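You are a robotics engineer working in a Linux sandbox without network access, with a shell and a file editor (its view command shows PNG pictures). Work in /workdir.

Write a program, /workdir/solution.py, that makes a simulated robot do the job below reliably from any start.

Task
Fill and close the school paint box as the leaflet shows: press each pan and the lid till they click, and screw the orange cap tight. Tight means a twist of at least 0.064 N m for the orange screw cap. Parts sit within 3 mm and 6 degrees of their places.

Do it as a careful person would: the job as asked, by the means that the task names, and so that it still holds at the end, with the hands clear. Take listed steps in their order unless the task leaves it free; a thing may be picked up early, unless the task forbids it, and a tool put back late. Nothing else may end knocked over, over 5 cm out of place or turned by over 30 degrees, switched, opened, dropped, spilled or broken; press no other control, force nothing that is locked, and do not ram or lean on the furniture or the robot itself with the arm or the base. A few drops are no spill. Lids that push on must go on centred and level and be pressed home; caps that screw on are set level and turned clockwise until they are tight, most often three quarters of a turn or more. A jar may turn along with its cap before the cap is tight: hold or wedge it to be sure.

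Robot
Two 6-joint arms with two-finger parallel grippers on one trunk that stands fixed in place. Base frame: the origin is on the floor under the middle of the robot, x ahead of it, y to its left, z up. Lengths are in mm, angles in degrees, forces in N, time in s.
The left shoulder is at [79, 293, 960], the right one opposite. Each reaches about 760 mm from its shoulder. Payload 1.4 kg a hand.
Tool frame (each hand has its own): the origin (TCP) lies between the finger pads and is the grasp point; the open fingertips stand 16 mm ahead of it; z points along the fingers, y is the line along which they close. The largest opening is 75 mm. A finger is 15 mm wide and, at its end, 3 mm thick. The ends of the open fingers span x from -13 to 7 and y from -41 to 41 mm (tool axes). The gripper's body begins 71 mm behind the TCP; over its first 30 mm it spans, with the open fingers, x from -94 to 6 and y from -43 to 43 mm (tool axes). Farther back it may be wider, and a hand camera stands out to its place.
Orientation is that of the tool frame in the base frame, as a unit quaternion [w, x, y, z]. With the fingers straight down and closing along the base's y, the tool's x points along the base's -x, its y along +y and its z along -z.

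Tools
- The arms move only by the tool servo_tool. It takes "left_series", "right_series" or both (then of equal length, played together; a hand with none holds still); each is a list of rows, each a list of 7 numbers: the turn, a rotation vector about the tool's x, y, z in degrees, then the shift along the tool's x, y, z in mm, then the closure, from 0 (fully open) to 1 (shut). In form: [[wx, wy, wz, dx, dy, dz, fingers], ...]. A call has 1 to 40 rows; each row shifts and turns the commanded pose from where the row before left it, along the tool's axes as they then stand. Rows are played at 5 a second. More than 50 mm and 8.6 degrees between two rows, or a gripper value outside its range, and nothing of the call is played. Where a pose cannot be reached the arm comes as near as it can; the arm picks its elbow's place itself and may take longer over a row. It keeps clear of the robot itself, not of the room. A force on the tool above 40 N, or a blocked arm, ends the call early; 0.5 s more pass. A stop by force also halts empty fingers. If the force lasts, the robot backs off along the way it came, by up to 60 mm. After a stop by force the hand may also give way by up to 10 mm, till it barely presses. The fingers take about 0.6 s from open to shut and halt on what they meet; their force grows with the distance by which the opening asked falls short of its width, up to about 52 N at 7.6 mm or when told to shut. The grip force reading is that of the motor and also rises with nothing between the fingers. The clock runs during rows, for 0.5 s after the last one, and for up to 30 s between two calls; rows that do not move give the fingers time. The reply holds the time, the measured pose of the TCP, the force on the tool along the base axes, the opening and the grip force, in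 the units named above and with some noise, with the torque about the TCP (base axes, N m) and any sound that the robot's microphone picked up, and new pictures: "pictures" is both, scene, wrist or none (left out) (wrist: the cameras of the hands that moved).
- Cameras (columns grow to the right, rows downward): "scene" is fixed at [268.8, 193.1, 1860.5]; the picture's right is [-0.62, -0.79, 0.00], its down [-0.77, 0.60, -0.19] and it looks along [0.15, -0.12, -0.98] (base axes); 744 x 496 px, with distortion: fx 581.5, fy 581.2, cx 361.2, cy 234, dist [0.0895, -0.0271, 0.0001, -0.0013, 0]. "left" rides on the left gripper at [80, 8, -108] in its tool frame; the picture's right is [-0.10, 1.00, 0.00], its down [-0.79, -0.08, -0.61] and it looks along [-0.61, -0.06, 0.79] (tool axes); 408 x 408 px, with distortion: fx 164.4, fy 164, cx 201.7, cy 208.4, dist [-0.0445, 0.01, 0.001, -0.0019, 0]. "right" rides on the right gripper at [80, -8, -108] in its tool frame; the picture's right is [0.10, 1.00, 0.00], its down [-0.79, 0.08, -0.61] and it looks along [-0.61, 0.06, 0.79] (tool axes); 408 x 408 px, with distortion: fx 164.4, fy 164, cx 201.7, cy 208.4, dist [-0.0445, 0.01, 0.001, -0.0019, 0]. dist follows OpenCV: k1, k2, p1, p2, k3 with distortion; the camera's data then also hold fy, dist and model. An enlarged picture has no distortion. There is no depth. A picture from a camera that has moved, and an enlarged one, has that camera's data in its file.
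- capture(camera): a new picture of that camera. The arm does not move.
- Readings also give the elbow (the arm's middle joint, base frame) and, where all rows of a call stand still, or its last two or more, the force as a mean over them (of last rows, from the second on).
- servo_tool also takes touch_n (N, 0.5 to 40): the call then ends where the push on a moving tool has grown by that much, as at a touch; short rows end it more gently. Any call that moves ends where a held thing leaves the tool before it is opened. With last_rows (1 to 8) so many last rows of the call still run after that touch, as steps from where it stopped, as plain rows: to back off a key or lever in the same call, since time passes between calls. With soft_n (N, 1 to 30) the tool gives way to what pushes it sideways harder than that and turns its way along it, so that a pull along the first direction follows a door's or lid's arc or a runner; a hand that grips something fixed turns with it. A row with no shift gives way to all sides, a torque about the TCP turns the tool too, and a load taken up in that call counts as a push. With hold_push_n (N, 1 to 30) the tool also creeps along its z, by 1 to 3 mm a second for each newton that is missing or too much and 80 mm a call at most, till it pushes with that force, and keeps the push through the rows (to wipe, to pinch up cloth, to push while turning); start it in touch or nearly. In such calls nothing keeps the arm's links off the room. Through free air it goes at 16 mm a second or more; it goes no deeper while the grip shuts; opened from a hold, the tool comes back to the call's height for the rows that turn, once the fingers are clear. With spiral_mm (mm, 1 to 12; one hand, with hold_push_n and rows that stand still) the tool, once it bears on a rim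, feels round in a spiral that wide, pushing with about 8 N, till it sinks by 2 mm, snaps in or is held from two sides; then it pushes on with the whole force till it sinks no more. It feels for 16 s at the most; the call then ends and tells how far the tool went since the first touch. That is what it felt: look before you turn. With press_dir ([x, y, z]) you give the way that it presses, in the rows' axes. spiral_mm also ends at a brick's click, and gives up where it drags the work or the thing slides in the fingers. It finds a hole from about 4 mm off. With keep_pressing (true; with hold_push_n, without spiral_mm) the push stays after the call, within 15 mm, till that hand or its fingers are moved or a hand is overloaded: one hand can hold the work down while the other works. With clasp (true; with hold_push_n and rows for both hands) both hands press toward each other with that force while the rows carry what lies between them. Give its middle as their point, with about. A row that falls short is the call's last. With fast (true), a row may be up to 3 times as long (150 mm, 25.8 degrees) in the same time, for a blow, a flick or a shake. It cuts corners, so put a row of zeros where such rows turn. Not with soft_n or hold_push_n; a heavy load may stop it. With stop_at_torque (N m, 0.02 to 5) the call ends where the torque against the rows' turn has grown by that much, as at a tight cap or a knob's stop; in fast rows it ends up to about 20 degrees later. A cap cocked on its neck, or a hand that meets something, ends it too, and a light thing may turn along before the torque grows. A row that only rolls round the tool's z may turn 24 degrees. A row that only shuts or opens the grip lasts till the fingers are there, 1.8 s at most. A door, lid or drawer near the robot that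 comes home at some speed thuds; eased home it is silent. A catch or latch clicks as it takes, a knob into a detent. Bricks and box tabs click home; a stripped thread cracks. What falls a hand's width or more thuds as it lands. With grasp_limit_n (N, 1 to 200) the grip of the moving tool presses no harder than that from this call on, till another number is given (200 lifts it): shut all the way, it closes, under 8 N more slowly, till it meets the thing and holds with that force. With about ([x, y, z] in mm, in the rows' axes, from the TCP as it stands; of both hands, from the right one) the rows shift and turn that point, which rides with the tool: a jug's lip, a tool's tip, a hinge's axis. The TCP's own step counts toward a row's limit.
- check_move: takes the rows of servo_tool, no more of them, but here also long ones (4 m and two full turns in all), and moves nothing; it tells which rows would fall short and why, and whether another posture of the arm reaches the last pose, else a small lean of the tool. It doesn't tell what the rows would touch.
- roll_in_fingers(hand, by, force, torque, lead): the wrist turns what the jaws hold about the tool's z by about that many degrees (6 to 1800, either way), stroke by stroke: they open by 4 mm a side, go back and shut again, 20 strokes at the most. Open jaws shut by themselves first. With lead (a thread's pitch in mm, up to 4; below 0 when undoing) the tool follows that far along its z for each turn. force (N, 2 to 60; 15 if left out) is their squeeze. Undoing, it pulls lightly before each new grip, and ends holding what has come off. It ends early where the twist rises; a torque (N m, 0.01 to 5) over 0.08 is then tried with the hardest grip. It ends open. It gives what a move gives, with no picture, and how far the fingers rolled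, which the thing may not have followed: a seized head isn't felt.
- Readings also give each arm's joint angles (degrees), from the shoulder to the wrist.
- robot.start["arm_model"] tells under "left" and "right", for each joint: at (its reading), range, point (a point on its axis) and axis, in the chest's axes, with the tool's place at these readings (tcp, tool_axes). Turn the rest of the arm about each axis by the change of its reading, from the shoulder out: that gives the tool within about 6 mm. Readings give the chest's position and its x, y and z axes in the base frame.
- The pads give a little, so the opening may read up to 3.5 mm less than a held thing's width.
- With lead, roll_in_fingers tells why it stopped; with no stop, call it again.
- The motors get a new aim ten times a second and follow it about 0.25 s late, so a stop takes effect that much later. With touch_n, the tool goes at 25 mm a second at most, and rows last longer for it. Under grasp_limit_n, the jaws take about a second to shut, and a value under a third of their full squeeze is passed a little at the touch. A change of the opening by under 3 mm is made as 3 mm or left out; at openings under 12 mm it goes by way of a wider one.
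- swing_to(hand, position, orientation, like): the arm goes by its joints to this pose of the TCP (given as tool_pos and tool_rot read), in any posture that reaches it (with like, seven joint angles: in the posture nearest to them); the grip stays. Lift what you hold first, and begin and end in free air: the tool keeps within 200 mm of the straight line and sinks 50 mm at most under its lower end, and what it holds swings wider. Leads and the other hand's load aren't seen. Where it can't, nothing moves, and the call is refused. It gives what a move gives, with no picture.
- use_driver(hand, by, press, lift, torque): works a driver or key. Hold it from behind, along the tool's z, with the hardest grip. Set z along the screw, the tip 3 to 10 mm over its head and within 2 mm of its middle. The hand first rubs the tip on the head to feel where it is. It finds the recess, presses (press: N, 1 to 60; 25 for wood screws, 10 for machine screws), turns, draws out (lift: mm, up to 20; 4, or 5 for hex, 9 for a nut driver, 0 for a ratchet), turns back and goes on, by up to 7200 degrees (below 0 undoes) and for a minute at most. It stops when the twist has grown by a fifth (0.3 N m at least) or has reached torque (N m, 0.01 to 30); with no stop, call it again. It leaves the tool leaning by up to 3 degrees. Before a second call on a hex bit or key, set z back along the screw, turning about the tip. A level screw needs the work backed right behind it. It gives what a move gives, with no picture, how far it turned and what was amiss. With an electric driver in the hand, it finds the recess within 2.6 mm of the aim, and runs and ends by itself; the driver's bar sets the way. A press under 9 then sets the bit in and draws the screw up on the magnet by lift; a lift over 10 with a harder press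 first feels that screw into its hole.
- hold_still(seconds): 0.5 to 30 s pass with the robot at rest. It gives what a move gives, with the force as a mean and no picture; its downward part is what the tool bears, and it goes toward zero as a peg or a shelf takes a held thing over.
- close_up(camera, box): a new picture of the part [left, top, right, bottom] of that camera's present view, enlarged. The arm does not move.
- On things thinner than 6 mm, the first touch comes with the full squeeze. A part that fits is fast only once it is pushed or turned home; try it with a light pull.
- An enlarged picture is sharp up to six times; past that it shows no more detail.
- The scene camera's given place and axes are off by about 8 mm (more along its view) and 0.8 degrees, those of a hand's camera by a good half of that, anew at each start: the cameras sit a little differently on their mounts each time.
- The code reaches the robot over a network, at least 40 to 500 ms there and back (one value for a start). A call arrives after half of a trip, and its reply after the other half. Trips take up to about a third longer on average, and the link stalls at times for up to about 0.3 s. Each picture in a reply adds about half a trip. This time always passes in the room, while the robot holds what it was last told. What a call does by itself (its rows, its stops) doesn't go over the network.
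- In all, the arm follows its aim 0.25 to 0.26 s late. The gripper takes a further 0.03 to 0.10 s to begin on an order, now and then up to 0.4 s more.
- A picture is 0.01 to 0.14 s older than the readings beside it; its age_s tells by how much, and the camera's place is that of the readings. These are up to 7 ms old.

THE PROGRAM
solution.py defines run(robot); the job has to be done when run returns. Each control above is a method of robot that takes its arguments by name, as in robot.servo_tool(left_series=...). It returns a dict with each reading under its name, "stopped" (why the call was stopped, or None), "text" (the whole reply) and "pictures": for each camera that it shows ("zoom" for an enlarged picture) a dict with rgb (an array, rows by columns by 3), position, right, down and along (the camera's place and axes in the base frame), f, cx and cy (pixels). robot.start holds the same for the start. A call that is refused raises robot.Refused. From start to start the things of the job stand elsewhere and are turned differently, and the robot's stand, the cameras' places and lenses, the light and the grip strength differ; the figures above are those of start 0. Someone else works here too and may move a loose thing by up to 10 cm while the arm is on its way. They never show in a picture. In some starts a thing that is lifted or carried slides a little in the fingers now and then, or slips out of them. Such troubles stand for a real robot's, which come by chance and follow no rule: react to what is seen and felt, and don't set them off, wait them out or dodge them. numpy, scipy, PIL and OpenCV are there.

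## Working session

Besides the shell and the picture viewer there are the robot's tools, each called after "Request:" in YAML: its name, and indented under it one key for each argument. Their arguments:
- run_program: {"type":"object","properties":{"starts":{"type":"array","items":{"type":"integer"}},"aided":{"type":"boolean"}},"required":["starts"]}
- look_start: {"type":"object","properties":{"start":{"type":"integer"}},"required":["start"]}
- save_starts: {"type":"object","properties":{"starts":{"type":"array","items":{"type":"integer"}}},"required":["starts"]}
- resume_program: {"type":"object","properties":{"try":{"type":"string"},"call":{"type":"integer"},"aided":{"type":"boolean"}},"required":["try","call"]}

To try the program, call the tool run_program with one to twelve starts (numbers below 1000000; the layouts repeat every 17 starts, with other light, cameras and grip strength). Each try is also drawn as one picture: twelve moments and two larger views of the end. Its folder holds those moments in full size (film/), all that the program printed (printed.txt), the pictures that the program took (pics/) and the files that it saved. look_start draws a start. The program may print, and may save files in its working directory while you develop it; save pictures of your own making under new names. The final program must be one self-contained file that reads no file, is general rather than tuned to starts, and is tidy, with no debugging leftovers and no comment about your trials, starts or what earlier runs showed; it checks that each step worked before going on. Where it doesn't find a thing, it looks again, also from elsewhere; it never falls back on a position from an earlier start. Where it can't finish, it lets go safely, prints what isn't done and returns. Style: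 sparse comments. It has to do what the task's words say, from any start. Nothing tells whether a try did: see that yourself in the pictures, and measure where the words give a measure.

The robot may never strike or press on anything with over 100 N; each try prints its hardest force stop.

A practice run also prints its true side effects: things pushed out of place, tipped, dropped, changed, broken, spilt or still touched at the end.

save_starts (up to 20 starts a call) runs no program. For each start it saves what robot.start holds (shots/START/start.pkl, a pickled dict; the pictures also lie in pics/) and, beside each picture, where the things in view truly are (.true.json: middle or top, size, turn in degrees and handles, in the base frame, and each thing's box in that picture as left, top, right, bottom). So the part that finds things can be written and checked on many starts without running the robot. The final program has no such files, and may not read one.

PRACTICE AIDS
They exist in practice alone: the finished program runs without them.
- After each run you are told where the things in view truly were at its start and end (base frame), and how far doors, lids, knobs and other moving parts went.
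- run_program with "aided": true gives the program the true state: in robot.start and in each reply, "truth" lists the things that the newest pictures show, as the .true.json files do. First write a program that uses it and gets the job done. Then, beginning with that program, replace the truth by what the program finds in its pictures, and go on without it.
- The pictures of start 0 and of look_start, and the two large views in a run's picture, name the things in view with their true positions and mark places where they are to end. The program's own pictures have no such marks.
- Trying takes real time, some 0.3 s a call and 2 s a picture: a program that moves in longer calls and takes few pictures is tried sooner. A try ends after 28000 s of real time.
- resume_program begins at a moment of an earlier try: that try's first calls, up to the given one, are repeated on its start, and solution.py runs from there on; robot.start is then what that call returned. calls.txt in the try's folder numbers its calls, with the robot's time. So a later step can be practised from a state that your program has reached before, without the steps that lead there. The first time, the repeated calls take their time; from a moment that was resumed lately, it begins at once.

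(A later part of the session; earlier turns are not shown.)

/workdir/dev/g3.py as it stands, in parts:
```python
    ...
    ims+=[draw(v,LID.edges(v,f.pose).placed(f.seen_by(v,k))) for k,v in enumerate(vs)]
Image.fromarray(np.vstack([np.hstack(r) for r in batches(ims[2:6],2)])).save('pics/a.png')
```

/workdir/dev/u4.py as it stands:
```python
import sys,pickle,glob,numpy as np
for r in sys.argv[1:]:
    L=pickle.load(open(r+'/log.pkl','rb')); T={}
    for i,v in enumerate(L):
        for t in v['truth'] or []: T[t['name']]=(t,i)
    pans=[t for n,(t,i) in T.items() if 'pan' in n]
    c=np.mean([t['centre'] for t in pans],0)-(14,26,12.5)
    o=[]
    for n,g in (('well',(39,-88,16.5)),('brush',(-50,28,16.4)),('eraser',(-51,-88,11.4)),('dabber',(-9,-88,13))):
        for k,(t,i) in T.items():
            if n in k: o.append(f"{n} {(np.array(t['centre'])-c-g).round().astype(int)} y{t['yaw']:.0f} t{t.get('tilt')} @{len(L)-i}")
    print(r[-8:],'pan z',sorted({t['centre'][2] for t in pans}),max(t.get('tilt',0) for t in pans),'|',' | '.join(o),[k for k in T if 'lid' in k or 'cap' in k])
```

Request:
run_program:
  starts: [300,301,302,303,304,305,306,307,308,309,310,311]
  aided: false

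```text
start 300: the program ran to its end; ended at 2293 s after 1488 calls; force stops 0; side effects: none; picture: runs/046_start300/film.png
truly, at the start (base frame, mm): paint brush middle [501.0, 370.0, 764.0], turned -90.0 degrees; yellow dabber middle [412.0, 444.0, 758.0], turned -16.0 degrees; green eraser middle [426.0, 326.0, 759.0], turned -139.0 degrees; square water well middle [471.0, 257.0, 764.0], turned -72.0 degrees; white paint pan middle [668.0, -365.0, 747.0], turned -91.0 degrees; yellow paint pan middle [508.0, -217.0, 759.0], turned -42.0 degrees; orange paint pan middle [508.0, -292.0, 759.0], turned 4.0 degrees; red paint pan middle [410.0, -154.0, 754.0], turned 90.0 degrees; pink paint pan middle [652.0, -228.0, 759.0], turned 76.0 degrees; purple paint pan middle [506.0, -122.0, 759.0], turned 2.0 degrees; blue paint pan middle [557.0, -102.0, 759.0], turned 92.0 degrees; teal paint pan middle [398.0, -307.0, 751.0], turned 135.0 degrees; green paint pan middle [394.0, -103.0, 747.0], turned -97.0 degrees; brown paint pan middle [602.0, -140.0, 759.0], turned -177.0 degrees; grey paint pan middle [586.0, -240.0, 759.0], turned 62.0 degrees; black paint pan middle [427.0, -232.0, 759.0], turned 135.0 degrees
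truly, at the end (base frame, mm): paint brush middle [522.0, 118.0, 768.0], turned -90.0 degrees; yellow dabber middle [566.0, 2.0, 765.0], turned -90.0 degrees; green eraser middle [523.0, 3.0, 763.0], turned -90.0 degrees; square water well middle [614.0, 2.0, 768.0], turned -92.0 degrees; white paint pan middle [618.0, 186.0, 764.0], turned 90.0 degrees; yellow paint pan middle [618.0, 158.0, 764.0], turned 90.0 degrees; orange paint pan middle [618.0, 130.0, 764.0], turned -90.0 degrees; red paint pan middle [618.0, 102.0, 764.0], turned -90.0 degrees; pink paint pan middle [618.0, 74.0, 764.0], turned 90.0 degrees; purple paint pan middle [618.0, 46.0, 764.0], turned -90.0 degrees; blue paint pan middle [562.0, 186.0, 764.0], turned 90.0 degrees; teal paint pan middle [562.0, 158.0, 764.0], turned 90.0 degrees; green paint pan middle [562.0, 130.0, 764.0], turned -90.0 degrees; brown paint pan middle [562.0, 102.0, 764.0], turned -90.0 degrees; grey paint pan middle [562.0, 74.0, 764.0], turned 90.0 degrees; black paint pan middle [562.0, 46.0, 764.0], turned 91.0 degrees
[1276]   !! left ['follow', 'let_go', 'release'] ['heard: pop']
[1281]  poke brown pan
[1328]  inserted grey pan False [  25.9 -315.4   -4.1   -0.3    0.6  -28.2]
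[2116]  inserted dabber False [-156.4  441.8   -6.9  -18.6  -23.3   74.8]
done 18 cpu 74 clicks 13 mem [201, 201]

start 301: the program ran to its end; ended at 2385 s after 1588 calls; force stops 0; side effects: none; picture: runs/046_start301/film.png
truly, at the start (base frame, mm): paint brush middle [500.0, 370.0, 764.0], turned -90.0 degrees; yellow dabber middle [483.0, 525.0, 755.0], turned 109.0 degrees; green eraser middle [449.0, 440.0, 759.0], turned 68.0 degrees; square water well middle [353.0, 21.0, 757.0], turned -25.0 degrees; white paint pan middle [651.0, -183.0, 759.0], turned 86.0 degrees; yellow paint pan middle [387.0, -288.0, 747.0], turned -123.0 degrees; orange paint pan middle [458.0, -85.0, 759.0], turned 105.0 degrees; red paint pan middle [390.0, -91.0, 747.0], turned 0.0 degrees; pink paint pan middle [498.0, -230.0, 759.0], turned -38.0 degrees; purple paint pan middle [557.0, -180.0, 759.0], turned -153.0 degrees; blue paint pan middle [533.0, -115.0, 759.0], turned 4.0 degrees; teal paint pan middle [594.0, -293.0, 759.0], turned -26.0 degrees; green paint pan middle [431.0, -226.0, 759.0], turned 180.0 degrees; brown paint pan middle [622.0, -114.0, 759.0], turned -123.0 degrees; grey paint pan middle [482.0, -171.0, 759.0], turned 29.0 degrees; black paint pan middle [664.0, -282.0, 759.0], turned -31.0 degrees
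truly, at the end (base frame, mm): paint brush middle [524.0, 118.0, 768.0], turned -90.0 degrees; yellow dabber middle [568.0, 2.0, 765.0], turned -90.0 degrees; green eraser middle [525.0, 2.0, 763.0], turned 90.0 degrees; square water well middle [615.0, 3.0, 768.0], turned 180.0 degrees; white paint pan middle [618.0, 187.0, 764.0], turned 90.0 degrees; yellow paint pan middle [618.0, 159.0, 764.0], turned 90.0 degrees; orange paint pan middle [618.0, 131.0, 764.0], turned 90.0 degrees; red paint pan middle [618.0, 103.0, 764.0], turned 90.0 degrees; pink paint pan middle [618.0, 75.0, 764.0], turned -89.0 degrees; purple paint pan middle [618.0, 47.0, 764.0], turned -90.0 degrees; blue paint pan middle [562.0, 187.0, 764.0], turned 90.0 degrees; teal paint pan middle [562.0, 159.0, 764.0], turned 90.0 degrees; green paint pan middle [562.0, 131.0, 764.0], turned -90.0 degrees; brown paint pan middle [562.0, 103.0, 764.0], turned 90.0 degrees; grey paint pan middle [562.0, 75.0, 764.0], turned -90.0 degrees; black paint pan middle [562.0, 47.0, 764.0], turned -90.0 degrees
[819]  poke purple pan
done 18 cpu 75 clicks 13 mem [203, 192]

start 302: the program ran to its end; ended at 1516 s after 1253 calls; force stops 0; side effects: none; picture: runs/046_start302/film.png
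truly, at the start (base frame, mm): paint brush middle [451.0, 220.0, 764.0], turned -90.0 degrees; yellow dabber middle [372.0, 340.0, 761.0], turned 51.0 degrees; green eraser middle [378.0, 155.0, 759.0], turned 143.0 degrees; square water well middle [641.0, 42.0, 764.0], turned -110.0 degrees; white paint pan middle [384.0, -327.0, 759.0], turned -155.0 degrees; yellow paint pan middle [342.0, -251.0, 747.0], turned -60.0 degrees; orange paint pan middle [598.0, -277.0, 759.0], turned -150.0 degrees; red paint pan middle [501.0, -456.0, 759.0], turned -155.0 degrees; pink paint pan middle [589.0, -486.0, 755.0], turned 12.0 degrees; purple paint pan middle [350.0, -452.0, 747.0], turned -87.0 degrees; blue paint pan middle [545.0, -377.0, 759.0], turned 18.0 degrees; teal paint pan middle [597.0, -342.0, 759.0], turned -130.0 degrees; green paint pan middle [584.0, -433.0, 759.0], turned -55.0 degrees; brown paint pan middle [451.0, -238.0, 759.0], turned -137.0 degrees; grey paint pan middle [379.0, -382.0, 759.0], turned 179.0 degrees; black paint pan middle [484.0, -371.0, 759.0], turned -172.0 degrees
truly, at the end (base frame, mm): paint brush middle [472.0, -31.0, 768.0], turned -90.0 degrees; yellow dabber middle [517.0, -147.0, 765.0], turned 91.0 degrees; green eraser middle [474.0, -148.0, 763.0], turned 90.0 degrees; square water well middle [565.0, -148.0, 768.0], turned 88.0 degrees; white paint pan middle [568.0, 36.0, 764.0], turned -90.0 degrees; yellow paint pan middle [568.0, 8.0, 764.0], turned -90.0 degrees; orange paint pan middle [568.0, -20.0, 764.0], turned -90.0 degrees; red paint pan middle [568.0, -48.0, 764.0], turned -89.0 degrees; pink paint pan middle [568.0, -76.0, 764.0], turned 91.0 degrees; purple paint pan middle [568.0, -104.0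, 764.0], turned -90.0 degrees; blue paint pan middle [512.0, 36.0, 764.0], turned 90.0 degrees; teal paint pan middle [512.0, 8.0, 764.0], turned -90.0 degrees; green paint pan middle [512.0, -20.0, 764.0], turned 90.0 degrees; brown paint pan middle [512.0, -48.0, 764.0], turned -90.0 degrees; grey paint pan middle [512.0, -76.0, 764.0], turned -90.0 degrees; black paint pan middle [512.0, -104.0, 764.0], turned -90.0 degrees
[431]  poke red pan
[675] SETBACK teal pan the part is not where it was take transfer advance
[739] SETBACK green pan the part is not where it was take transfer advance
[1278] SETBACK brush the part may not be in its place transfer advance persist
[1350]   !! left ['follow', 'slide', 'take'] ['stops so far: 1', 'stopped in row 5 (left hand): the held thing
[1350] SETBACK dabber stopped in row 5 (left hand): the held thing left the tool;  follow slide take
done 18 cpu 71 clicks 13 mem [201, 193]

start 303: the program ran to its end; ended at 2256 s after 1709 calls; force stops 1, the hardest at 40 N; side effects: none; picture: runs/046_start303/film.png
truly, at the start (base frame, mm): paint brush middle [501.0, 320.0, 764.0], turned -90.0 degrees; yellow dabber middle [442.0, 462.0, 758.0], turned -90.0 degrees; green eraser middle [442.0, 295.0, 759.0], turned -106.0 degrees; square water well middle [373.0, 383.0, 752.0], turned 103.0 degrees; white paint pan middle [671.0, -247.0, 759.0], turned -131.0 degrees; yellow paint pan middle [401.0, -217.0, 751.0], turned 169.0 degrees; orange paint pan middle [396.0, -275.0, 751.0], turned -139.0 degrees; red paint pan middle [628.0, -373.0, 759.0], turned 90.0 degrees; pink paint pan middle [537.0, -281.0, 759.0], turned 58.0 degrees; purple paint pan middle [389.0, -343.0, 747.0], turned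 70.0 degrees; blue paint pan middle [619.0, -270.0, 759.0], turned 34.0 degrees; teal paint pan middle [649.0, -194.0, 759.0], turned -152.0 degrees; green paint pan middle [542.0, -139.0, 759.0], turned 92.0 degrees; brown paint pan middle [579.0, -387.0, 754.0], turned 161.0 degrees; grey paint pan middle [593.0, -156.0, 759.0], turned -170.0 degrees; black paint pan middle [462.0, -255.0, 759.0], turned -118.0 degrees
truly, at the end (base frame, mm): paint brush middle [523.0, 69.0, 768.0], turned -90.0 degrees; yellow dabber middle [568.0, -48.0, 765.0], turned 90.0 degrees; green eraser middle [525.0, -48.0, 763.0], turned -90.0 degrees; square water well middle [616.0, -47.0, 768.0], turned 88.0 degrees; white paint pan middle [619.0, 137.0, 764.0], turned -90.0 degrees; yellow paint pan middle [619.0, 109.0, 764.0], turned 90.0 degrees; orange paint pan middle [619.0, 81.0, 764.0], turned 90.0 degrees; red paint pan middle [619.0, 53.0, 764.0], turned 90.0 degrees; pink paint pan middle [619.0, 25.0, 764.0], turned 90.0 degrees; purple paint pan middle [619.0, -3.0, 764.0], turned 91.0 degrees; blue paint pan middle [563.0, 137.0, 764.0], turned -90.0 degrees; teal paint pan middle [563.0, 109.0, 764.0], turned -90.0 degrees; green paint pan middle [563.0, 81.0, 764.0], turned 90.0 degrees; brown paint pan middle [563.0, 53.0, 764.0], turned -90.0 degrees; grey paint pan middle [563.0, 25.0, 764.0], turned -89.0 degrees; black paint pan middle [563.0, -3.0, 764.0], turned -89.0 degrees
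[620]   !! left ['follow', 'let_go', 'release'] ['heard: pop']
[621]   !! left ['grip', 'let_go', 'release'] ["left hand out of reach, approached as far as the arm can: row 
[625]  poke red pan
[695]  poke pink pan
[763]   !! right ['grip', 'let_go', 'release'] ["right hand out of reach, approached as far as the arm can: ro
[1200]   !! right ['grip', 'let_go', 'release'] ["right hand out of reach, approached as far as the arm can: r
[1257]   !! right ['grip', 'let_go', 'release'] ["right hand out of reach, approached as far as the arm can: r
[1456]  inserted water well False [-161.   -25.5    0.2   47.5   83.8  -47.5]
done 18 cpu 84 clicks 13 mem [206, 198]

start 304: the program ran to its end; ended at 1374 s after 1036 calls; force stops 0; side effects: none; picture: runs/046_start304/film.png
truly, at the start (base frame, mm): paint brush middle [351.0, 270.0, 764.0], turned -90.0 degrees; yellow dabber middle [292.0, 376.0, 761.0], turned -177.0 degrees; green eraser middle [273.0, 166.0, 759.0], turned 13.0 degrees; square water well middle [272.0, 107.0, 764.0], turned 38.0 degrees; white paint pan middle [260.0, -408.0, 755.0], turned 72.0 degrees; yellow paint pan middle [363.0, -329.0, 759.0], turned -36.0 degrees; orange paint pan middle [521.0, -237.0, 759.0], turned 8.0 degrees; red paint pan middle [362.0, -273.0, 759.0], turned 171.0 degrees; pink paint pan middle [491.0, -424.0, 759.0], turned -113.0 degrees; purple paint pan middle [344.0, -396.0, 759.0], turned -18.0 degrees; blue paint pan middle [474.0, -252.0, 759.0], turned 79.0 degrees; teal paint pan middle [530.0, -319.0, 759.0], turned 28.0 degrees; green paint pan middle [278.0, -274.0, 759.0], turned 97.0 degrees; brown paint pan middle [454.0, -187.0, 759.0], turned 53.0 degrees; grey paint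 pan middle [455.0, -369.0, 759.0], turned -30.0 degrees; black paint pan middle [254.0, -349.0, 747.0], turned -11.0 degrees
truly, at the end (base frame, mm): paint brush middle [373.0, 19.0, 768.0], turned -91.0 degrees; yellow dabber middle [416.0, -97.0, 765.0], turned 90.0 degrees; green eraser middle [374.0, -97.0, 763.0], turned -90.0 degrees; square water well middle [464.0, -98.0, 768.0], turned 87.0 degrees; white paint pan middle [469.0, 86.0, 764.0], turned -90.0 degrees; yellow paint pan middle [468.0, 58.0, 764.0], turned 90.0 degrees; orange paint pan middle [468.0, 30.0, 764.0], turned -90.0 degrees; red paint pan middle [468.0, 2.0, 764.0], turned -91.0 degrees; pink paint pan middle [468.0, -26.0, 764.0], turned -91.0 degrees; purple paint pan middle [468.0, -54.0, 764.0], turned 90.0 degrees; blue paint pan middle [413.0, 86.0, 764.0], turned 89.0 degrees; teal paint pan middle [412.0, 58.0, 764.0], turned 89.0 degrees; green paint pan middle [412.0, 30.0, 764.0], turned 89.0 degrees; brown paint pan middle [412.0, 2.0, 764.0], turned 90.0 degrees; grey paint pan middle [412.0, -26.0, 764.0], turned 90.0 degrees; black paint pan middle [412.0, -54.0, 764.0], turned 90.0 degrees
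[360] SETBACK orange pan the part is not where it was take transfer advance
done 18 cpu 55 clicks 13 mem [194, 192]

start 305: the program ran to its end; ended at 1555 s after 1210 calls; force stops 0; side effects: none; picture: runs/046_start305/film.png
truly, at the start (base frame, mm): paint brush middle [400.0, 370.0, 764.0], turned -90.0 degrees; yellow dabber middle [304.0, 462.0, 756.0], turned 26.0 degrees; green eraser middle [350.0, 523.0, 754.0], turned 110.0 degrees; square water well middle [361.0, 328.0, 764.0], turned 13.0 degrees; white paint pan middle [423.0, -240.0, 759.0], turned -155.0 degrees; yellow paint pan middle [578.0, -270.0, 759.0], turned 11.0 degrees; orange paint pan middle [465.0, -89.0, 759.0], turned -38.0 degrees; red paint pan middle [338.0, -86.0, 759.0], turned -59.0 degrees; pink paint pan middle [477.0, -237.0, 759.0], turned -26.0 degrees; purple paint pan middle [401.0, -100.0, 759.0], turned 129.0 degrees; blue paint pan middle [294.0, -299.0, 747.0], turned 43.0 degrees; teal paint pan middle [530.0, -298.0, 759.0], turned 86.0 degrees; green paint pan middle [577.0, -331.0, 757.0], turned 158.0 degrees; brown paint pan middle [515.0, -108.0, 759.0], turned -145.0 degrees; grey paint pan middle [381.0, -318.0, 759.0], turned -69.0 degrees; black paint pan middle [323.0, -246.0, 759.0], turned -31.0 degrees
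truly, at the end (base frame, mm): paint brush middle [423.0, 117.0, 768.0], turned -90.0 degrees; yellow dabber middle [467.0, 1.0, 765.0], turned -89.0 degrees; green eraser middle [424.0, 3.0, 763.0], turned -91.0 degrees; square water well middle [515.0, 2.0, 768.0], turned 88.0 degrees; white paint pan middle [518.0, 186.0, 764.0], turned 90.0 degrees; yellow paint pan middle [518.0, 158.0, 764.0], turned -90.0 degrees; orange paint pan middle [518.0, 130.0, 764.0], turned -90.0 degrees; red paint pan middle [518.0, 102.0, 764.0], turned -90.0 degrees; pink paint pan middle [518.0, 74.0, 764.0], turned -89.0 degrees; purple paint pan middle [518.0, 46.0, 764.0], turned 90.0 degrees; blue paint pan middle [462.0, 186.0, 764.0], turned 90.0 degrees; teal paint pan middle [462.0, 158.0, 764.0], turned 90.0 degrees; green paint pan middle [462.0, 130.0, 764.0], turned -91.0 degrees; brown paint pan middle [462.0, 102.0, 764.0], turned -90.0 degrees; grey paint pan middle [462.0, 74.0, 764.0], turned 90.0 degrees; black paint pan middle [462.0, 46.0, 764.0], turned 89.0 degrees
[421]  poke orange pan
[438] SETBACK red pan the part is not where it was take transfer advance
[602]  poke purple pan
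[1346]   !! left ['follow', 'slide', 'take'] ["left hand out of reach, approached as far as the arm can: row 1
[1346]   !! left ['follow', 'settle', 'take'] ["left hand out of reach, approached as far as the arm can: row 
[1346] SETBACK dabber out of reach follow settle take
[1445]  stayed dabber False False
done 18 cpu 63 clicks 13 mem [203, 192]

start 306: the program ran to its end; ended at 1765 s after 1407 calls; force stops 0; side effects: none; picture: runs/046_start306/film.png
truly, at the start (base frame, mm): paint brush middle [501.0, 370.0, 764.0], turned -90.0 degrees; yellow dabber middle [498.0, 531.0, 753.0], turned 6.0 degrees; green eraser middle [430.0, 461.0, 759.0], turned 41.0 degrees; square water well middle [433.0, 316.0, 764.0], turned 68.0 degrees; white paint pan middle [392.0, -104.0, 747.0], turned 85.0 degrees; yellow paint pan middle [427.0, -224.0, 759.0], turned -144.0 degrees; orange paint pan middle [610.0, -287.0, 759.0], turned 130.0 degrees; red paint pan middle [669.0, -146.0, 759.0], turned -32.0 degrees; pink paint pan middle [513.0, -235.0, 759.0], turned -23.0 degrees; purple paint pan middle [559.0, -308.0, 759.0], turned 111.0 degrees; blue paint pan middle [392.0, -311.0, 747.0], turned -42.0 degrees; teal paint pan middle [678.0, -258.0, 759.0], turned 148.0 degrees; green paint pan middle [524.0, -110.0, 759.0], turned 35.0 degrees; brown paint pan middle [608.0, -107.0, 759.0], turned 25.0 degrees; grey paint pan middle [393.0, -156.0, 751.0], turned 162.0 degrees; black paint pan middle [575.0, -202.0, 759.0], turned 94.0 degrees
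truly, at the end (base frame, mm): paint brush middle [523.0, 119.0, 768.0], turned -91.0 degrees; yellow dabber middle [568.0, 3.0, 765.0], turned 91.0 degrees; green eraser middle [524.0, 2.0, 763.0], turned 90.0 degrees; square water well middle [616.0, 2.0, 768.0], turned 0.0 degrees; white paint pan middle [619.0, 187.0, 764.0], turned 90.0 degrees; yellow paint pan middle [619.0, 159.0, 764.0], turned -90.0 degrees; orange paint pan middle [619.0, 131.0, 764.0], turned 90.0 degrees; red paint pan middle [619.0, 103.0, 763.0], turned -91.0 degrees; pink paint pan middle [619.0, 75.0, 764.0], turned -91.0 degrees; purple paint pan middle [618.0, 47.0, 763.0], turned 90.0 degrees; blue paint pan middle [563.0, 187.0, 764.0], turned -90.0 degrees; teal paint pan middle [563.0, 159.0, 764.0], turned -90.0 degrees; green paint pan middle [563.0, 131.0, 764.0], turned 89.0 degrees; brown paint pan middle [563.0, 103.0, 764.0], turned -90.0 degrees; grey paint pan middle [563.0, 75.0, 764.0], turned -90.0 degrees; black paint pan middle [563.0, 47.0, 764.0], turned 90.0 degrees
[572]  poke pink pan
[878]   !! left ['follow', 'let_go', 'release'] ['heard: pop', 'stops so far: 2']
[882]  poke green pan
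done 18 cpu 76 clicks 13 mem [208, 205]

start 307: the program ran to its end; ended at 1663 s after 1355 calls; force stops 0; side effects: none; picture: runs/046_start307/film.png
truly, at the start (base frame, mm): paint brush middle [450.0, 420.0, 764.0], turned -90.0 degrees; yellow dabber middle [399.0, 570.0, 755.0], turned -172.0 degrees; green eraser middle [375.0, 137.0, 759.0], turned -165.0 degrees; square water well middle [390.0, 407.0, 764.0], turned -165.0 degrees; white paint pan middle [491.0, -272.0, 759.0], turned 150.0 degrees; yellow paint pan middle [435.0, -44.0, 759.0], turned 104.0 degrees; orange paint pan middle [595.0, -109.0, 759.0], turned -90.0 degrees; red paint pan middle [581.0, -269.0, 759.0], turned -2.0 degrees; pink paint pan middle [627.0, -270.0, 759.0], turned -171.0 degrees; purple paint pan middle [347.0, -155.0, 747.0], turned -12.0 degrees; blue paint pan middle [443.0, -126.0, 759.0], turned -170.0 degrees; teal paint pan middle [497.0, -68.0, 759.0], turned -66.0 degrees; green paint pan middle [347.0, -257.0, 751.0], turned 151.0 degrees; brown paint pan middle [550.0, -57.0, 759.0], turned 127.0 degrees; grey paint pan middle [540.0, -178.0, 759.0], turned 114.0 degrees; black paint pan middle [341.0, -81.0, 747.0], turned -149.0 degrees
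truly, at the end (base frame, mm): paint brush middle [473.0, 168.0, 768.0], turned -90.0 degrees; yellow dabber middle [517.0, 51.0, 765.0], turned 90.0 degrees; green eraser middle [474.0, 52.0, 763.0], turned 90.0 degrees; square water well middle [565.0, 53.0, 768.0], turned 180.0 degrees; white paint pan middle [567.0, 236.0, 764.0], turned 90.0 degrees; yellow paint pan middle [567.0, 208.0, 764.0], turned 90.0 degrees; orange paint pan middle [567.0, 180.0, 764.0], turned 90.0 degrees; red paint pan middle [567.0, 152.0, 764.0], turned -90.0 degrees; pink paint pan middle [567.0, 124.0, 764.0], turned 90.0 degrees; purple paint pan middle [567.0, 96.0, 764.0], turned 90.0 degrees; blue paint pan middle [511.0, 236.0, 764.0], turned -90.0 degrees; teal paint pan middle [511.0, 208.0, 764.0], turned -89.0 degrees; green paint pan middle [511.0, 180.0, 764.0], turned 90.0 degrees; brown paint pan middle [511.0, 152.0, 764.0], turned 90.0 degrees; grey paint pan middle [511.0, 124.0, 764.0], turned 90.0 degrees; black paint pan middle [511.0, 96.0, 764.0], turned 90.0 degrees
[772]   !! left ['follow', 'let_go', 'release'] ['heard: pop']
[776]  poke teal pan
[886]  poke green pan
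done 18 cpu 69 clicks 13 mem [198, 191]

start 308: the program ran to its end; ended at 2713 s after 1629 calls; force stops 0; side effects: none; picture: runs/046_start308/film.png
truly, at the start (base frame, mm): paint brush middle [501.0, 320.0, 764.0], turned -90.0 degrees; yellow dabber middle [499.0, 447.0, 761.0], turned 114.0 degrees; green eraser middle [424.0, 358.0, 759.0], turned 86.0 degrees; square water well middle [444.0, 259.0, 764.0], turned -54.0 degrees; white paint pan middle [565.0, -373.0, 759.0], turned -141.0 degrees; yellow paint pan middle [671.0, -213.0, 759.0], turned -154.0 degrees; orange paint pan middle [649.0, -387.0, 754.0], turned 2.0 degrees; red paint pan middle [648.0, -145.0, 759.0], turned -33.0 degrees; pink paint pan middle [670.0, -323.0, 759.0], turned -52.0 degrees; purple paint pan middle [438.0, -254.0, 759.0], turned -29.0 degrees; blue paint pan middle [441.0, -172.0, 759.0], turned -18.0 degrees; teal paint pan middle [579.0, -294.0, 759.0], turned 16.0 degrees; green paint pan middle [391.0, -308.0, 747.0], turned -121.0 degrees; brown paint pan middle [506.0, -224.0, 759.0], turned -131.0 degrees; grey paint pan middle [388.0, -211.0, 747.0], turned 32.0 degrees; black paint pan middle [449.0, -382.0, 756.0], turned -42.0 degrees
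truly, at the end (base frame, mm): paint brush middle [524.0, 68.0, 768.0], turned -91.0 degrees; yellow dabber middle [566.0, -49.0, 765.0], turned 90.0 degrees; green eraser middle [525.0, -48.0, 763.0], turned 90.0 degrees; square water well middle [615.0, -48.0, 768.0], turned -92.0 degrees; white paint pan middle [619.0, 136.0, 764.0], turned -90.0 degrees; yellow paint pan middle [619.0, 108.0, 764.0], turned -90.0 degrees; orange paint pan middle [618.0, 80.0, 764.0], turned 90.0 degrees; red paint pan middle [618.0, 52.0, 764.0], turned -90.0 degrees; pink paint pan middle [618.0, 24.0, 764.0], turned -91.0 degrees; purple paint pan middle [618.0, -4.0, 764.0], turned -90.0 degrees; blue paint pan middle [563.0, 136.0, 764.0], turned 90.0 degrees; teal paint pan middle [563.0, 108.0, 764.0], turned 90.0 degrees; green paint pan middle [562.0, 80.0, 764.0], turned -91.0 degrees; brown paint pan middle [562.0, 52.0, 764.0], turned -91.0 degrees; grey paint pan middle [562.0, 24.0, 764.0], turned 90.0 degrees; black paint pan middle [562.0, -4.0, 764.0], turned 90.0 degrees
[1645] SETBACK water well the part may not be in its place transfer advance persist
done 18 cpu 83 clicks 13 mem [201, 194]

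start 309: the program ran to its end; ended at 1556 s after 1280 calls; force stops 0; side effects: none; picture: runs/046_start309/film.png
truly, at the start (base frame, mm): paint brush middle [500.0, 270.0, 764.0], turned -90.0 degrees; yellow dabber middle [401.0, 292.0, 754.0], turned 103.0 degrees; green eraser middle [483.0, 424.0, 754.0], turned 96.0 degrees; square water well middle [696.0, 47.0, 764.0], turned -44.0 degrees; white paint pan middle [582.0, -188.0, 759.0], turned -104.0 degrees; yellow paint pan middle [559.0, -279.0, 759.0], turned -170.0 degrees; orange paint pan middle [643.0, -386.0, 759.0], turned -88.0 degrees; red paint pan middle [429.0, -197.0, 759.0], turned 27.0 degrees; pink paint pan middle [399.0, -323.0, 747.0], turned -151.0 degrees; purple paint pan middle [630.0, -214.0, 759.0], turned -34.0 degrees; blue paint pan middle [630.0, -285.0, 759.0], turned 158.0 degrees; teal paint pan middle [681.0, -312.0, 759.0], turned -117.0 degrees; green paint pan middle [476.0, -227.0, 759.0], turned -96.0 degrees; brown paint pan middle [519.0, -266.0, 759.0], turned 7.0 degrees; grey paint pan middle [423.0, -376.0, 759.0], turned -166.0 degrees; black paint pan middle [525.0, -189.0, 759.0], turned -91.0 degrees
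truly, at the end (base frame, mm): paint brush middle [523.0, 17.0, 768.0], turned -90.0 degrees; yellow dabber middle [567.0, -98.0, 765.0], turned 90.0 degrees; green eraser middle [526.0, -99.0, 763.0], turned 90.0 degrees; square water well middle [615.0, -99.0, 768.0], turned -1.0 degrees; white paint pan middle [619.0, 86.0, 763.0], turned 89.0 degrees; yellow paint pan middle [619.0, 58.0, 764.0], turned 90.0 degrees; orange paint pan middle [619.0, 30.0, 764.0], turned -90.0 degrees; red paint pan middle [619.0, 2.0, 764.0], turned 90.0 degrees; pink paint pan middle [618.0, -26.0, 764.0], turned -90.0 degrees; purple paint pan middle [618.0, -54.0, 764.0], turned -90.0 degrees; blue paint pan middle [563.0, 86.0, 764.0], turned -90.0 degrees; teal paint pan middle [563.0, 58.0, 764.0], turned -90.0 degrees; green paint pan middle [563.0, 30.0, 764.0], turned -90.0 degrees; brown paint pan middle [563.0, 2.0, 764.0], turned 90.0 degrees; grey paint pan middle [562.0, -26.0, 764.0], turned -90.0 degrees; black paint pan middle [562.0, -54.0, 764.0], turned -90.0 degrees
[421] SETBACK orange pan the part is not where it was take transfer advance
[482]   !! right ['grip', 'let_go', 'release'] ["right hand out of reach, approached as far as the arm can: ro
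[595]   !! right ['grip', 'let_go', 'release'] ["right hand out of reach, approached as far as the arm can: ro
[729]  poke teal pan
[1101]   !! right ['grip', 'turn_cap', 'tighten'] ['stops so far: 6', 'stopped in row 1 (right hand): the held
done 18 cpu 68 clicks 13 mem [203, 194]

start 310: the program ran to its end; ended at 1854 s after 1246 calls; force stops 0; side effects: none; picture: runs/046_start310/film.png
truly, at the start (base frame, mm): paint brush middle [401.0, 270.0, 764.0], turned -90.0 degrees; yellow dabber middle [397.0, 429.0, 753.0], turned 159.0 degrees; green eraser middle [463.0, 205.0, 759.0], turned 124.0 degrees; square water well middle [259.0, 213.0, 752.0], turned 169.0 degrees; white paint pan middle [331.0, -279.0, 759.0], turned -14.0 degrees; yellow paint pan middle [377.0, -282.0, 759.0], turned 40.0 degrees; orange paint pan middle [487.0, -336.0, 759.0], turned 138.0 degrees; red paint pan middle [511.0, -268.0, 759.0], turned 135.0 degrees; pink paint pan middle [288.0, -410.0, 747.0], turned 122.0 degrees; purple paint pan middle [366.0, -189.0, 759.0], turned -70.0 degrees; blue paint pan middle [489.0, -203.0, 759.0], turned 13.0 degrees; teal paint pan middle [468.0, -423.0, 759.0], turned 149.0 degrees; green paint pan middle [312.0, -363.0, 756.0], turned 101.0 degrees; brown paint pan middle [561.0, -424.0, 759.0], turned 75.0 degrees; grey paint pan middle [421.0, -202.0, 759.0], turned 12.0 degrees; black paint pan middle [303.0, -192.0, 747.0], turned 162.0 degrees
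truly, at the end (base frame, mm): paint brush middle [424.0, 19.0, 768.0], turned -90.0 degrees; yellow dabber middle [468.0, -98.0, 765.0], turned 90.0 degrees; green eraser middle [426.0, -98.0, 763.0], turned 90.0 degrees; square water well middle [516.0, -98.0, 768.0], turned -2.0 degrees; white paint pan middle [519.0, 87.0, 764.0], turned 90.0 degrees; yellow paint pan middle [519.0, 59.0, 764.0], turned 90.0 degrees; orange paint pan middle [519.0, 31.0, 764.0], turned -90.0 degrees; red paint pan middle [519.0, 3.0, 764.0], turned 90.0 degrees; pink paint pan middle [519.0, -25.0, 764.0], turned 90.0 degrees; purple paint pan middle [519.0, -53.0, 764.0], turned -90.0 degrees; blue paint pan middle [463.0, 87.0, 764.0], turned 90.0 degrees; teal paint pan middle [463.0, 59.0, 764.0], turned -91.0 degrees; green paint pan middle [463.0, 31.0, 764.0], turned -90.0 degrees; brown paint pan middle [463.0, 3.0, 764.0], turned 90.0 degrees; grey paint pan middle [463.0, -25.0, 764.0], turned 90.0 degrees; black paint pan middle [463.0, -53.0, 764.0], turned -91.0 degrees
[435] SETBACK orange pan the part is not where it was take transfer advance
[1224] SETBACK water well the part may not be in its place transfer advance persist
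[1674] SETBACK dabber something is in the way transfer advance persist
done 18 cpu 72 clicks 13 mem [200, 192]

start 311: the program ran to its end; ended at 1255 s after 1073 calls; force stops 0; side effects: none; picture: runs/046_start311/film.png
truly, at the start (base frame, mm): paint brush middle [350.0, 370.0, 764.0], turned -90.0 degrees; yellow dabber middle [294.0, 227.0, 761.0], turned -33.0 degrees; green eraser middle [307.0, 153.0, 759.0], turned 25.0 degrees; square water well middle [251.0, 290.0, 758.0], turned -1.0 degrees; white paint pan middle [238.0, -143.0, 747.0], turned -42.0 degrees; yellow paint pan middle [363.0, -236.0, 759.0], turned 21.0 degrees; orange paint pan middle [497.0, -99.0, 759.0], turned 52.0 degrees; red paint pan middle [410.0, -95.0, 759.0], turned -90.0 degrees; pink paint pan middle [434.0, -223.0, 759.0], turned 150.0 degrees; purple paint pan middle [500.0, -163.0, 759.0], turned -28.0 degrees; blue paint pan middle [237.0, -200.0, 747.0], turned 154.0 degrees; teal paint pan middle [341.0, -323.0, 759.0], turned -96.0 degrees; green paint pan middle [284.0, -184.0, 759.0], turned -88.0 degrees; brown paint pan middle [241.0, -255.0, 747.0], turned 65.0 degrees; grey paint pan middle [306.0, -251.0, 759.0], turned -147.0 degrees; black paint pan middle [402.0, -290.0, 759.0], turned -115.0 degrees
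truly, at the end (base frame, mm): paint brush middle [374.0, 118.0, 768.0], turned -90.0 degrees; yellow dabber middle [417.0, 4.0, 765.0], turned -90.0 degrees; green eraser middle [376.0, 4.0, 763.0], turned -90.0 degrees; square water well middle [466.0, 2.0, 768.0], turned 179.0 degrees; white paint pan middle [469.0, 187.0, 764.0], turned -90.0 degrees; yellow paint pan middle [469.0, 159.0, 764.0], turned -90.0 degrees; orange paint pan middle [469.0, 131.0, 764.0], turned 90.0 degrees; red paint pan middle [469.0, 103.0, 764.0], turned -90.0 degrees; pink paint pan middle [469.0, 75.0, 764.0], turned -90.0 degrees; purple paint pan middle [469.0, 47.0, 764.0], turned 90.0 degrees; blue paint pan middle [413.0, 187.0, 764.0], turned -90.0 degrees; teal paint pan middle [413.0, 159.0, 764.0], turned -90.0 degrees; green paint pan middle [413.0, 131.0, 764.0], turned -90.0 degrees; brown paint pan middle [413.0, 103.0, 764.0], turned 90.0 degrees; grey paint pan middle [413.0, 75.0, 764.0], turned -90.0 degrees; black paint pan middle [413.0, 47.0, 764.0], turned -91.0 degrees

done 18 cpu 54 clicks 13 mem [201, 190]
```

```bash
cd /workdir && python dev/u4.py runs/046* | cut -c1-220; ls runs/046_start300 runs/046_start300/film; python -c "
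from PIL import Image
print(Image.open('runs/046_start300/film.png').size)"
```

```text
runs/046_start300:
calls.txt
film
film.png
log.pkl
parts.pkl
pics
printed.txt
solution.py
trace.txt

runs/046_start300/film:
00_0s.png
01_58s.png
02_131s.png
03_209s.png
04_326s.png
05_616s.png
06_764s.png
07_1051s.png
08_1294s.png
09_1593s.png
10_2175s.png
11_2293s.png
(1280, 1000)
numpy/_core/fromnumeric.py:3860: RuntimeWarning: Mean of empty slice.
  return _methods._mean(a, axis=axis, dtype=dtype,
numpy/_core/_methods.py:144: RuntimeWarning: invalid value encountered in scalar divide
  ret = ret.dtype.type(ret / rcount)
Traceback (most recent call last):
  File "/workdir/dev/u4.py", line 12, in <module>
    print(r[-8:],'pan z',sorted({t['centre'][2] for t in pans}),max(t.get('tilt',0) for t in pans),'|',' | '.join(o),[k for k in T if 'lid' in k or 'cap' in k])
                                                                ~~~^^^^^^^^^^^^^^^^^^^^^^^^^^^^^^^
ValueError: max() iterable argument is empty
```

View /workdir/runs/046_start302/film.png

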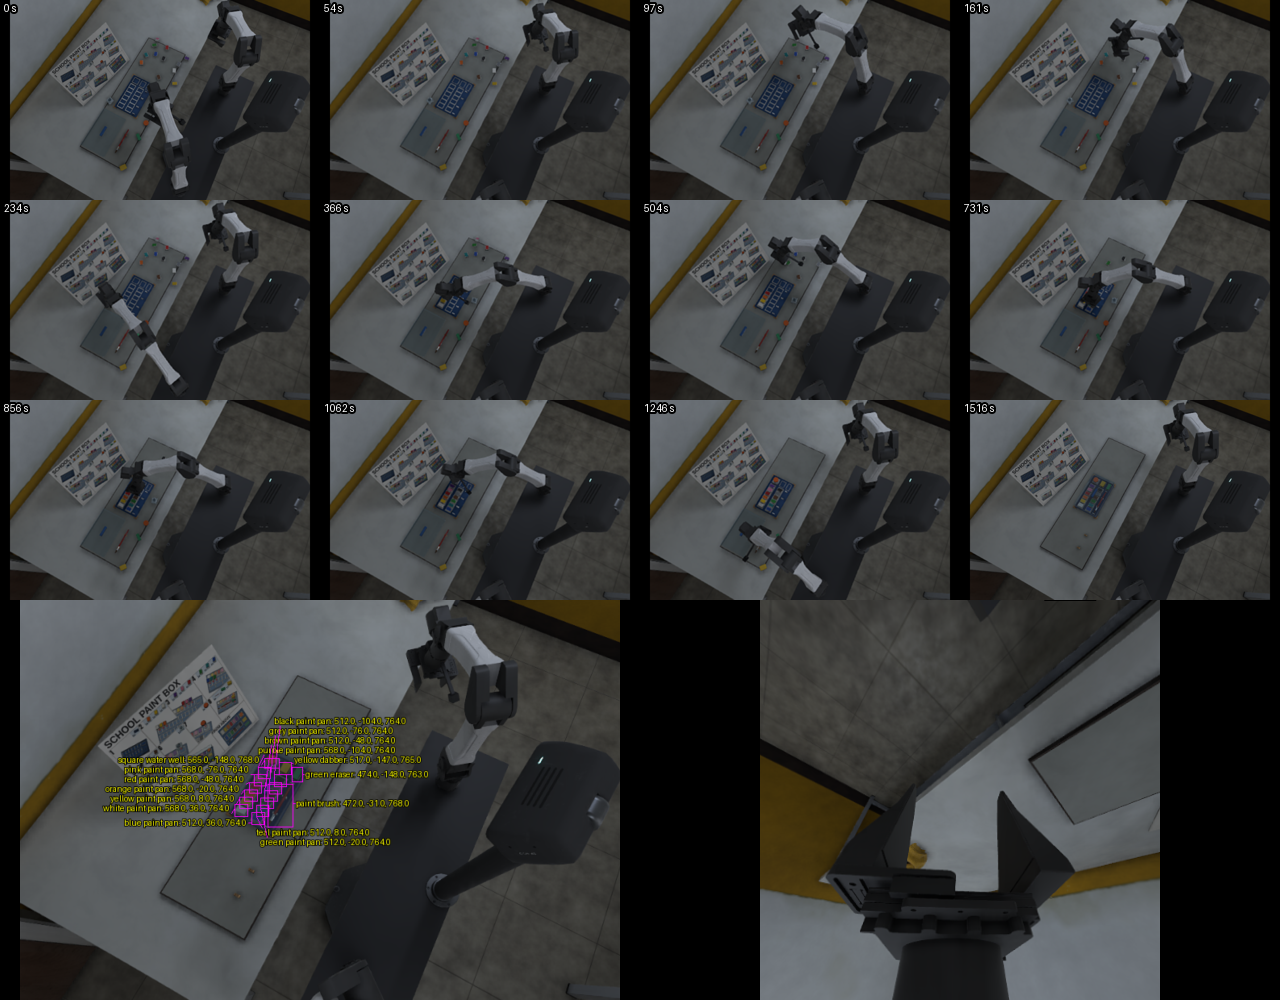

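```bash
cd /workdir && cat > dev/ends.py <<'E'
import sys,glob,cv2,numpy as np
ims=[]
for r in sorted(glob.glob('runs/'+sys.argv[1]+'_*')):
    im=cv2.imread(sorted(glob.glob(r+'/film/*.png'))[-1]); f=im.astype(float)
    g=f/np.median(f.reshape(-1,3),0)
    blue=cv2.GaussianBlur(np.clip(g[...,0]-g[...,2],0,1),(0,0),14); y,x=np.unravel_index(blue.argmax(),blue.shape)
    c=cv2.getRectSubPix(im,(150,150),(float(x),float(y))); c=(255*(c/np.quantile(c,.995)).clip(0,1)**.8).astype('u1')
    c=cv2.resize(c,(400,400),interpolation=cv2.INTER_CUBIC); cv2.putText(c,r[-3:],(5,25),0,.8,(0,255,255),2); ims.append(c)
ims+=[0*ims[0]]*(-len(ims)%4)
cv2.imwrite('pics/a.png',np.vstack([np.hstack(ims[i:i+4]) for i in range(0,len(ims),4)]))
E
python dev/ends.py 046; for r in runs/046*; do echo $r $(grep "turned\|seat cap" $r/trace.txt | sed 's/.*turned (\(True\|False\), \([-0-9]*\)).*/\1\2/; s/.*seat cap [0-9] [0-9.]* [0-9]* \[ *[-0-9.]* *[-0-9.]* *\([-0-9.]*\).*/z\1/' | sed 's/True/T/;s/False/f/' | tr '\n' ' '); done; for r in runs/046*; do tail -8 $r/trace.txt | grep "offset\|pressed" | tail -2 | cut -c1-120| tr '\n' ' '; echo; done
```

```text
runs/046_start300 z0.9 z2.3 f27 z1.8 T24 z1.9 f27 z1.3 f27 z0.7 f27 z0.7 f27 z0.3 f27 z-0. f27 z-0.5 T9 z-0.4 T1 z-0.6 T2 z-0.6 z-0.1
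runs/046_start301 z0.7 z2.4 f24 z2. f24 z1.8 f24 z1.5 f24 z1.1 f24 z0.8 T21 z0.7 f24 z0.2 f24 z-0.1 f24 z-0.5 T12 z-0.6 T1 z-0.5 T1 z-0.5 z-0.5
runs/046_start302 z0.7 z1.8 f39 z1.9 f39 z1.1 f39 z0.6 f39 z0.3 f39 z-0.2 T20 z-0.4 T5 z-0.7 T1 z-0.9 z-0.4
runs/046_start303 z0.5 z0.4 z2. f30 z2. T24 z1.8 f30 z1.1 f30 z0.8 f30 z0.4 f30 z0. f30 z-0.5 T17 z-0.8 T2 z-0.7 T1 z-0.5 z-0.9
runs/046_start304 z0.2 z1.6 f54 z0.7 f54 z0.3 f54 z-0.4 T52 z-0.9 T7 z-1.1 T1 z-1.1 T1 z-0.9 z-0.5
runs/046_start305 z0.7 z1.9 f39 z1.5 f39 z1. f39 z0.7 f38 z0.1 f39 z-0.2 T30 z-0.7 T2 z-0.8 T1 z-0.8 z-0.5
runs/046_start306 z0.8 z2.3 f30 z2. T24 z1.9 f30 z1.2 f30 z-0.3 f30 z0.1 f30 z-0.1 f30 z-0.6 T15 z-0.7 T1 z-0.6 T1 z-0.6 z-0.3
runs/046_start307 z0.7 z2.1 f39 z1.6 f39 z1.1 f39 z0.8 T27 z0.4 f39 z-0.3 f39 z-0.8 T1 z-0.8 T1 z-1. z-0.1
runs/046_start308 z0.3 z2.1 f27 z2. f27 z1.8 f27 z1.4 f27 z1. f27 z0.6 f27 z0.4 f27 z0.1 f27 z-0.5 T8 z-0.5 T1 z-0.4 T1 z-0.4 z-0.3
runs/046_start309 z0.8 z2.3 T22 z2.2 f36 z1.5 T15 z1.6 f36 z0.8 f0 z0.8 f36 z0.4 f36 z0.1 f36 z-1. T4 z0. T4 z-0.9 z-0.4
runs/046_start310 z0.8 z1.9 f54 z1.1 f54 z0.8 f54 z-0.2 f54 z-0.9 T5 z-0.9 T1 z-0.9 z-0.6
runs/046_start311 z-0. z1.8 T33 z0.9 f54 z0.6 f54 z-0.3 f54 z-0.4 T22 z-1.1 T1 z-0.7 T1 z-0.8 z-0.5
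[2276|490]   offset feel_in [-0.2  0.2 -0.5  0.1  0.3 -0. ] F [-1.2  0.8 -1. ] [2282|490]   pressed clicks 13 [-4.9  0.8 19.3] [  2. -15.  -6.] 
[2370|512]   offset feel_in [ 0.2  0.1 -0.4 -0.  -0.1 -0. ] F [-0.8  1.8  0. ] [2374|512]   pressed clicks 13 [-3.1  1.7 13.4] [ 11. -23.  -6.] 
[1500|452]   offset feel_in [-0.6 -0.2  0.1  0.  -0.2 -0.2] F [-0.1 -0.3  0.2] [1505|452]   pressed clicks 13 [-3.1  0.7 18.2] [-11. -15.  -7.] 
[2238|602]   offset feel_in [-0.4 -0.1  0.2  0.  -0.1  0.2] F [ 4.  -1.9  0.3] [2244|602]   pressed clicks 13 [ 0.9 -2.2 21.6] [30. 24.  0.] 
[1359|392]   offset feel_in [ 0.8 -0.2  0.4  0.1  0.1 -0.3] F [ 1.1 -1.2  0.8] [1363|392]   pressed clicks 13 [-0.1 -1.6 18.1] [40. 15.  5.] 
[1541|425]   offset feel_in [ 0.2 -0.2  0.6  0.1 -0.1 -0.1] F [-0.9  0.2  0.5] [1545|425]   pressed clicks 13 [-0.3 -0.4 17.9] [32. 15.  1.] 
[1750|476]   offset feel_in [ 0.1  0.2 -0.5  0.1  0.1 -0. ] F [-0.7 -0.5 -0.3] [1755|476]   pressed clicks 13 [-8.5  1.4 22.8] [-27. -26.  -4.] 
[1650|458]   offset feel_in [0.  0.  0.8 0.1 0.  0.2] F [ 1.2 -0.6  0. ] [1654|458]   pressed clicks 13 [-3.   0.7 17.9] [  0. -39.   3.] 
[2693|532]   offset feel_in [-0.  -0.1 -0.5  0.2  0.2 -0.2] F [ 0.8  0.4 -0.2] [2700|532]   pressed clicks 13 [ 5.2 -0.9 -0.2] [12. 25. 10.] 
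[1540|442]   offset feel_in [-0.3 -0.2 -0.2  0.1 -0.2 -0. ] F [-6.2  4.5 -1.2] [1545|442]   pressed clicks 13 [ 3.  -2.   0.9] [ 5. 33. 11.] 
[1837|448]   offset feel_in [-0.  -1.1 -1.3 -0.2 -0.1 -0.2] F [ 3.1 -2.   0.5] [1842|448]   pressed clicks 13 [ 3.6 -3.4 18. ] [23. 30.  8.] 
[1242|388]   offset feel_in [-0.1  0.2  0.5  0.2 -0.   0.1] F [-0.2  0.1  1.9] [1246|388]   pressed clicks 13 [-2.1 -0.2 18.1] [  0. -26.  -3.] 
```

View /workdir/pics/a.png

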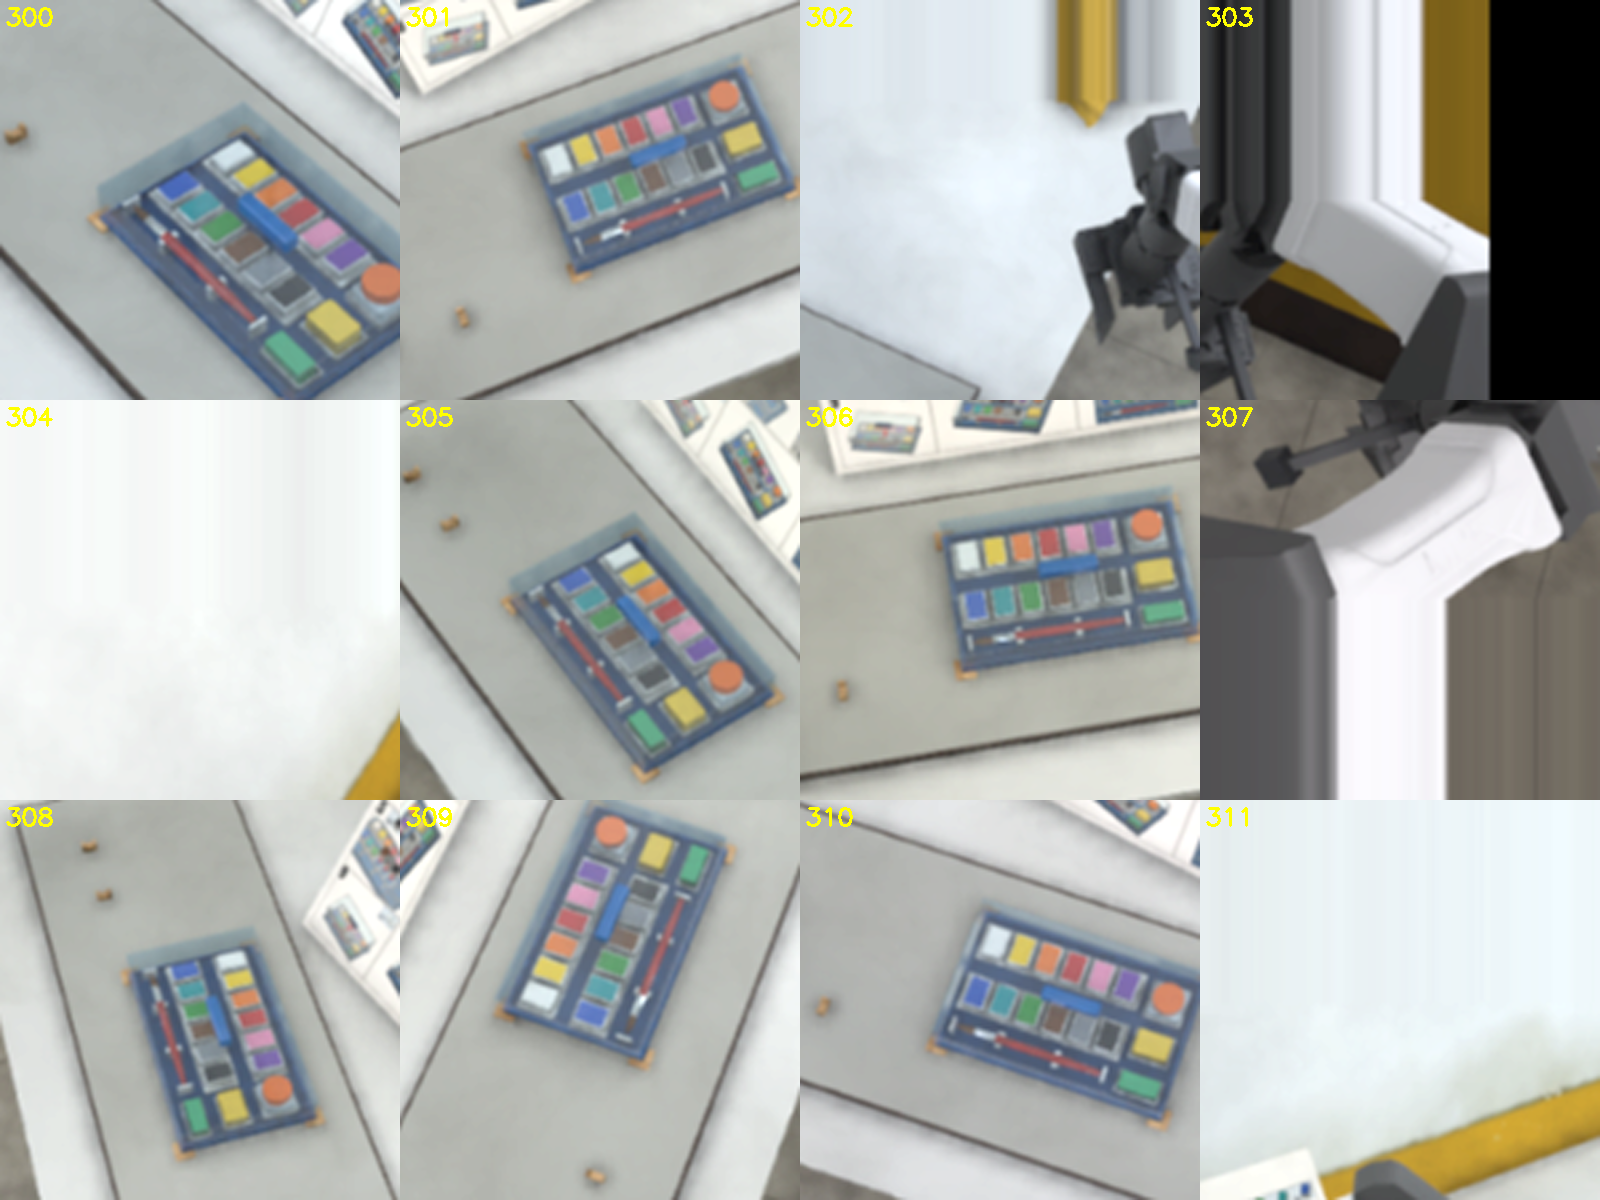

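```bash
cd /workdir && python - <<'E'
s=open('dev/ends.py').read()
s=s.replace("blue=cv2.GaussianBlur(np.clip(g[...,0]-g[...,2],0,1),(0,0),14)","blue=cv2.GaussianBlur(((g[...,0]>1.3*g[...,2]+.03)&(g[...,0]>1.1*g[...,1])).astype('f4'),(0,0),22,borderType=cv2.BORDER_CONSTANT)")
open('dev/ends.py','w').write(s)
E
python dev/ends.py 046
```

```text
(no output)
```

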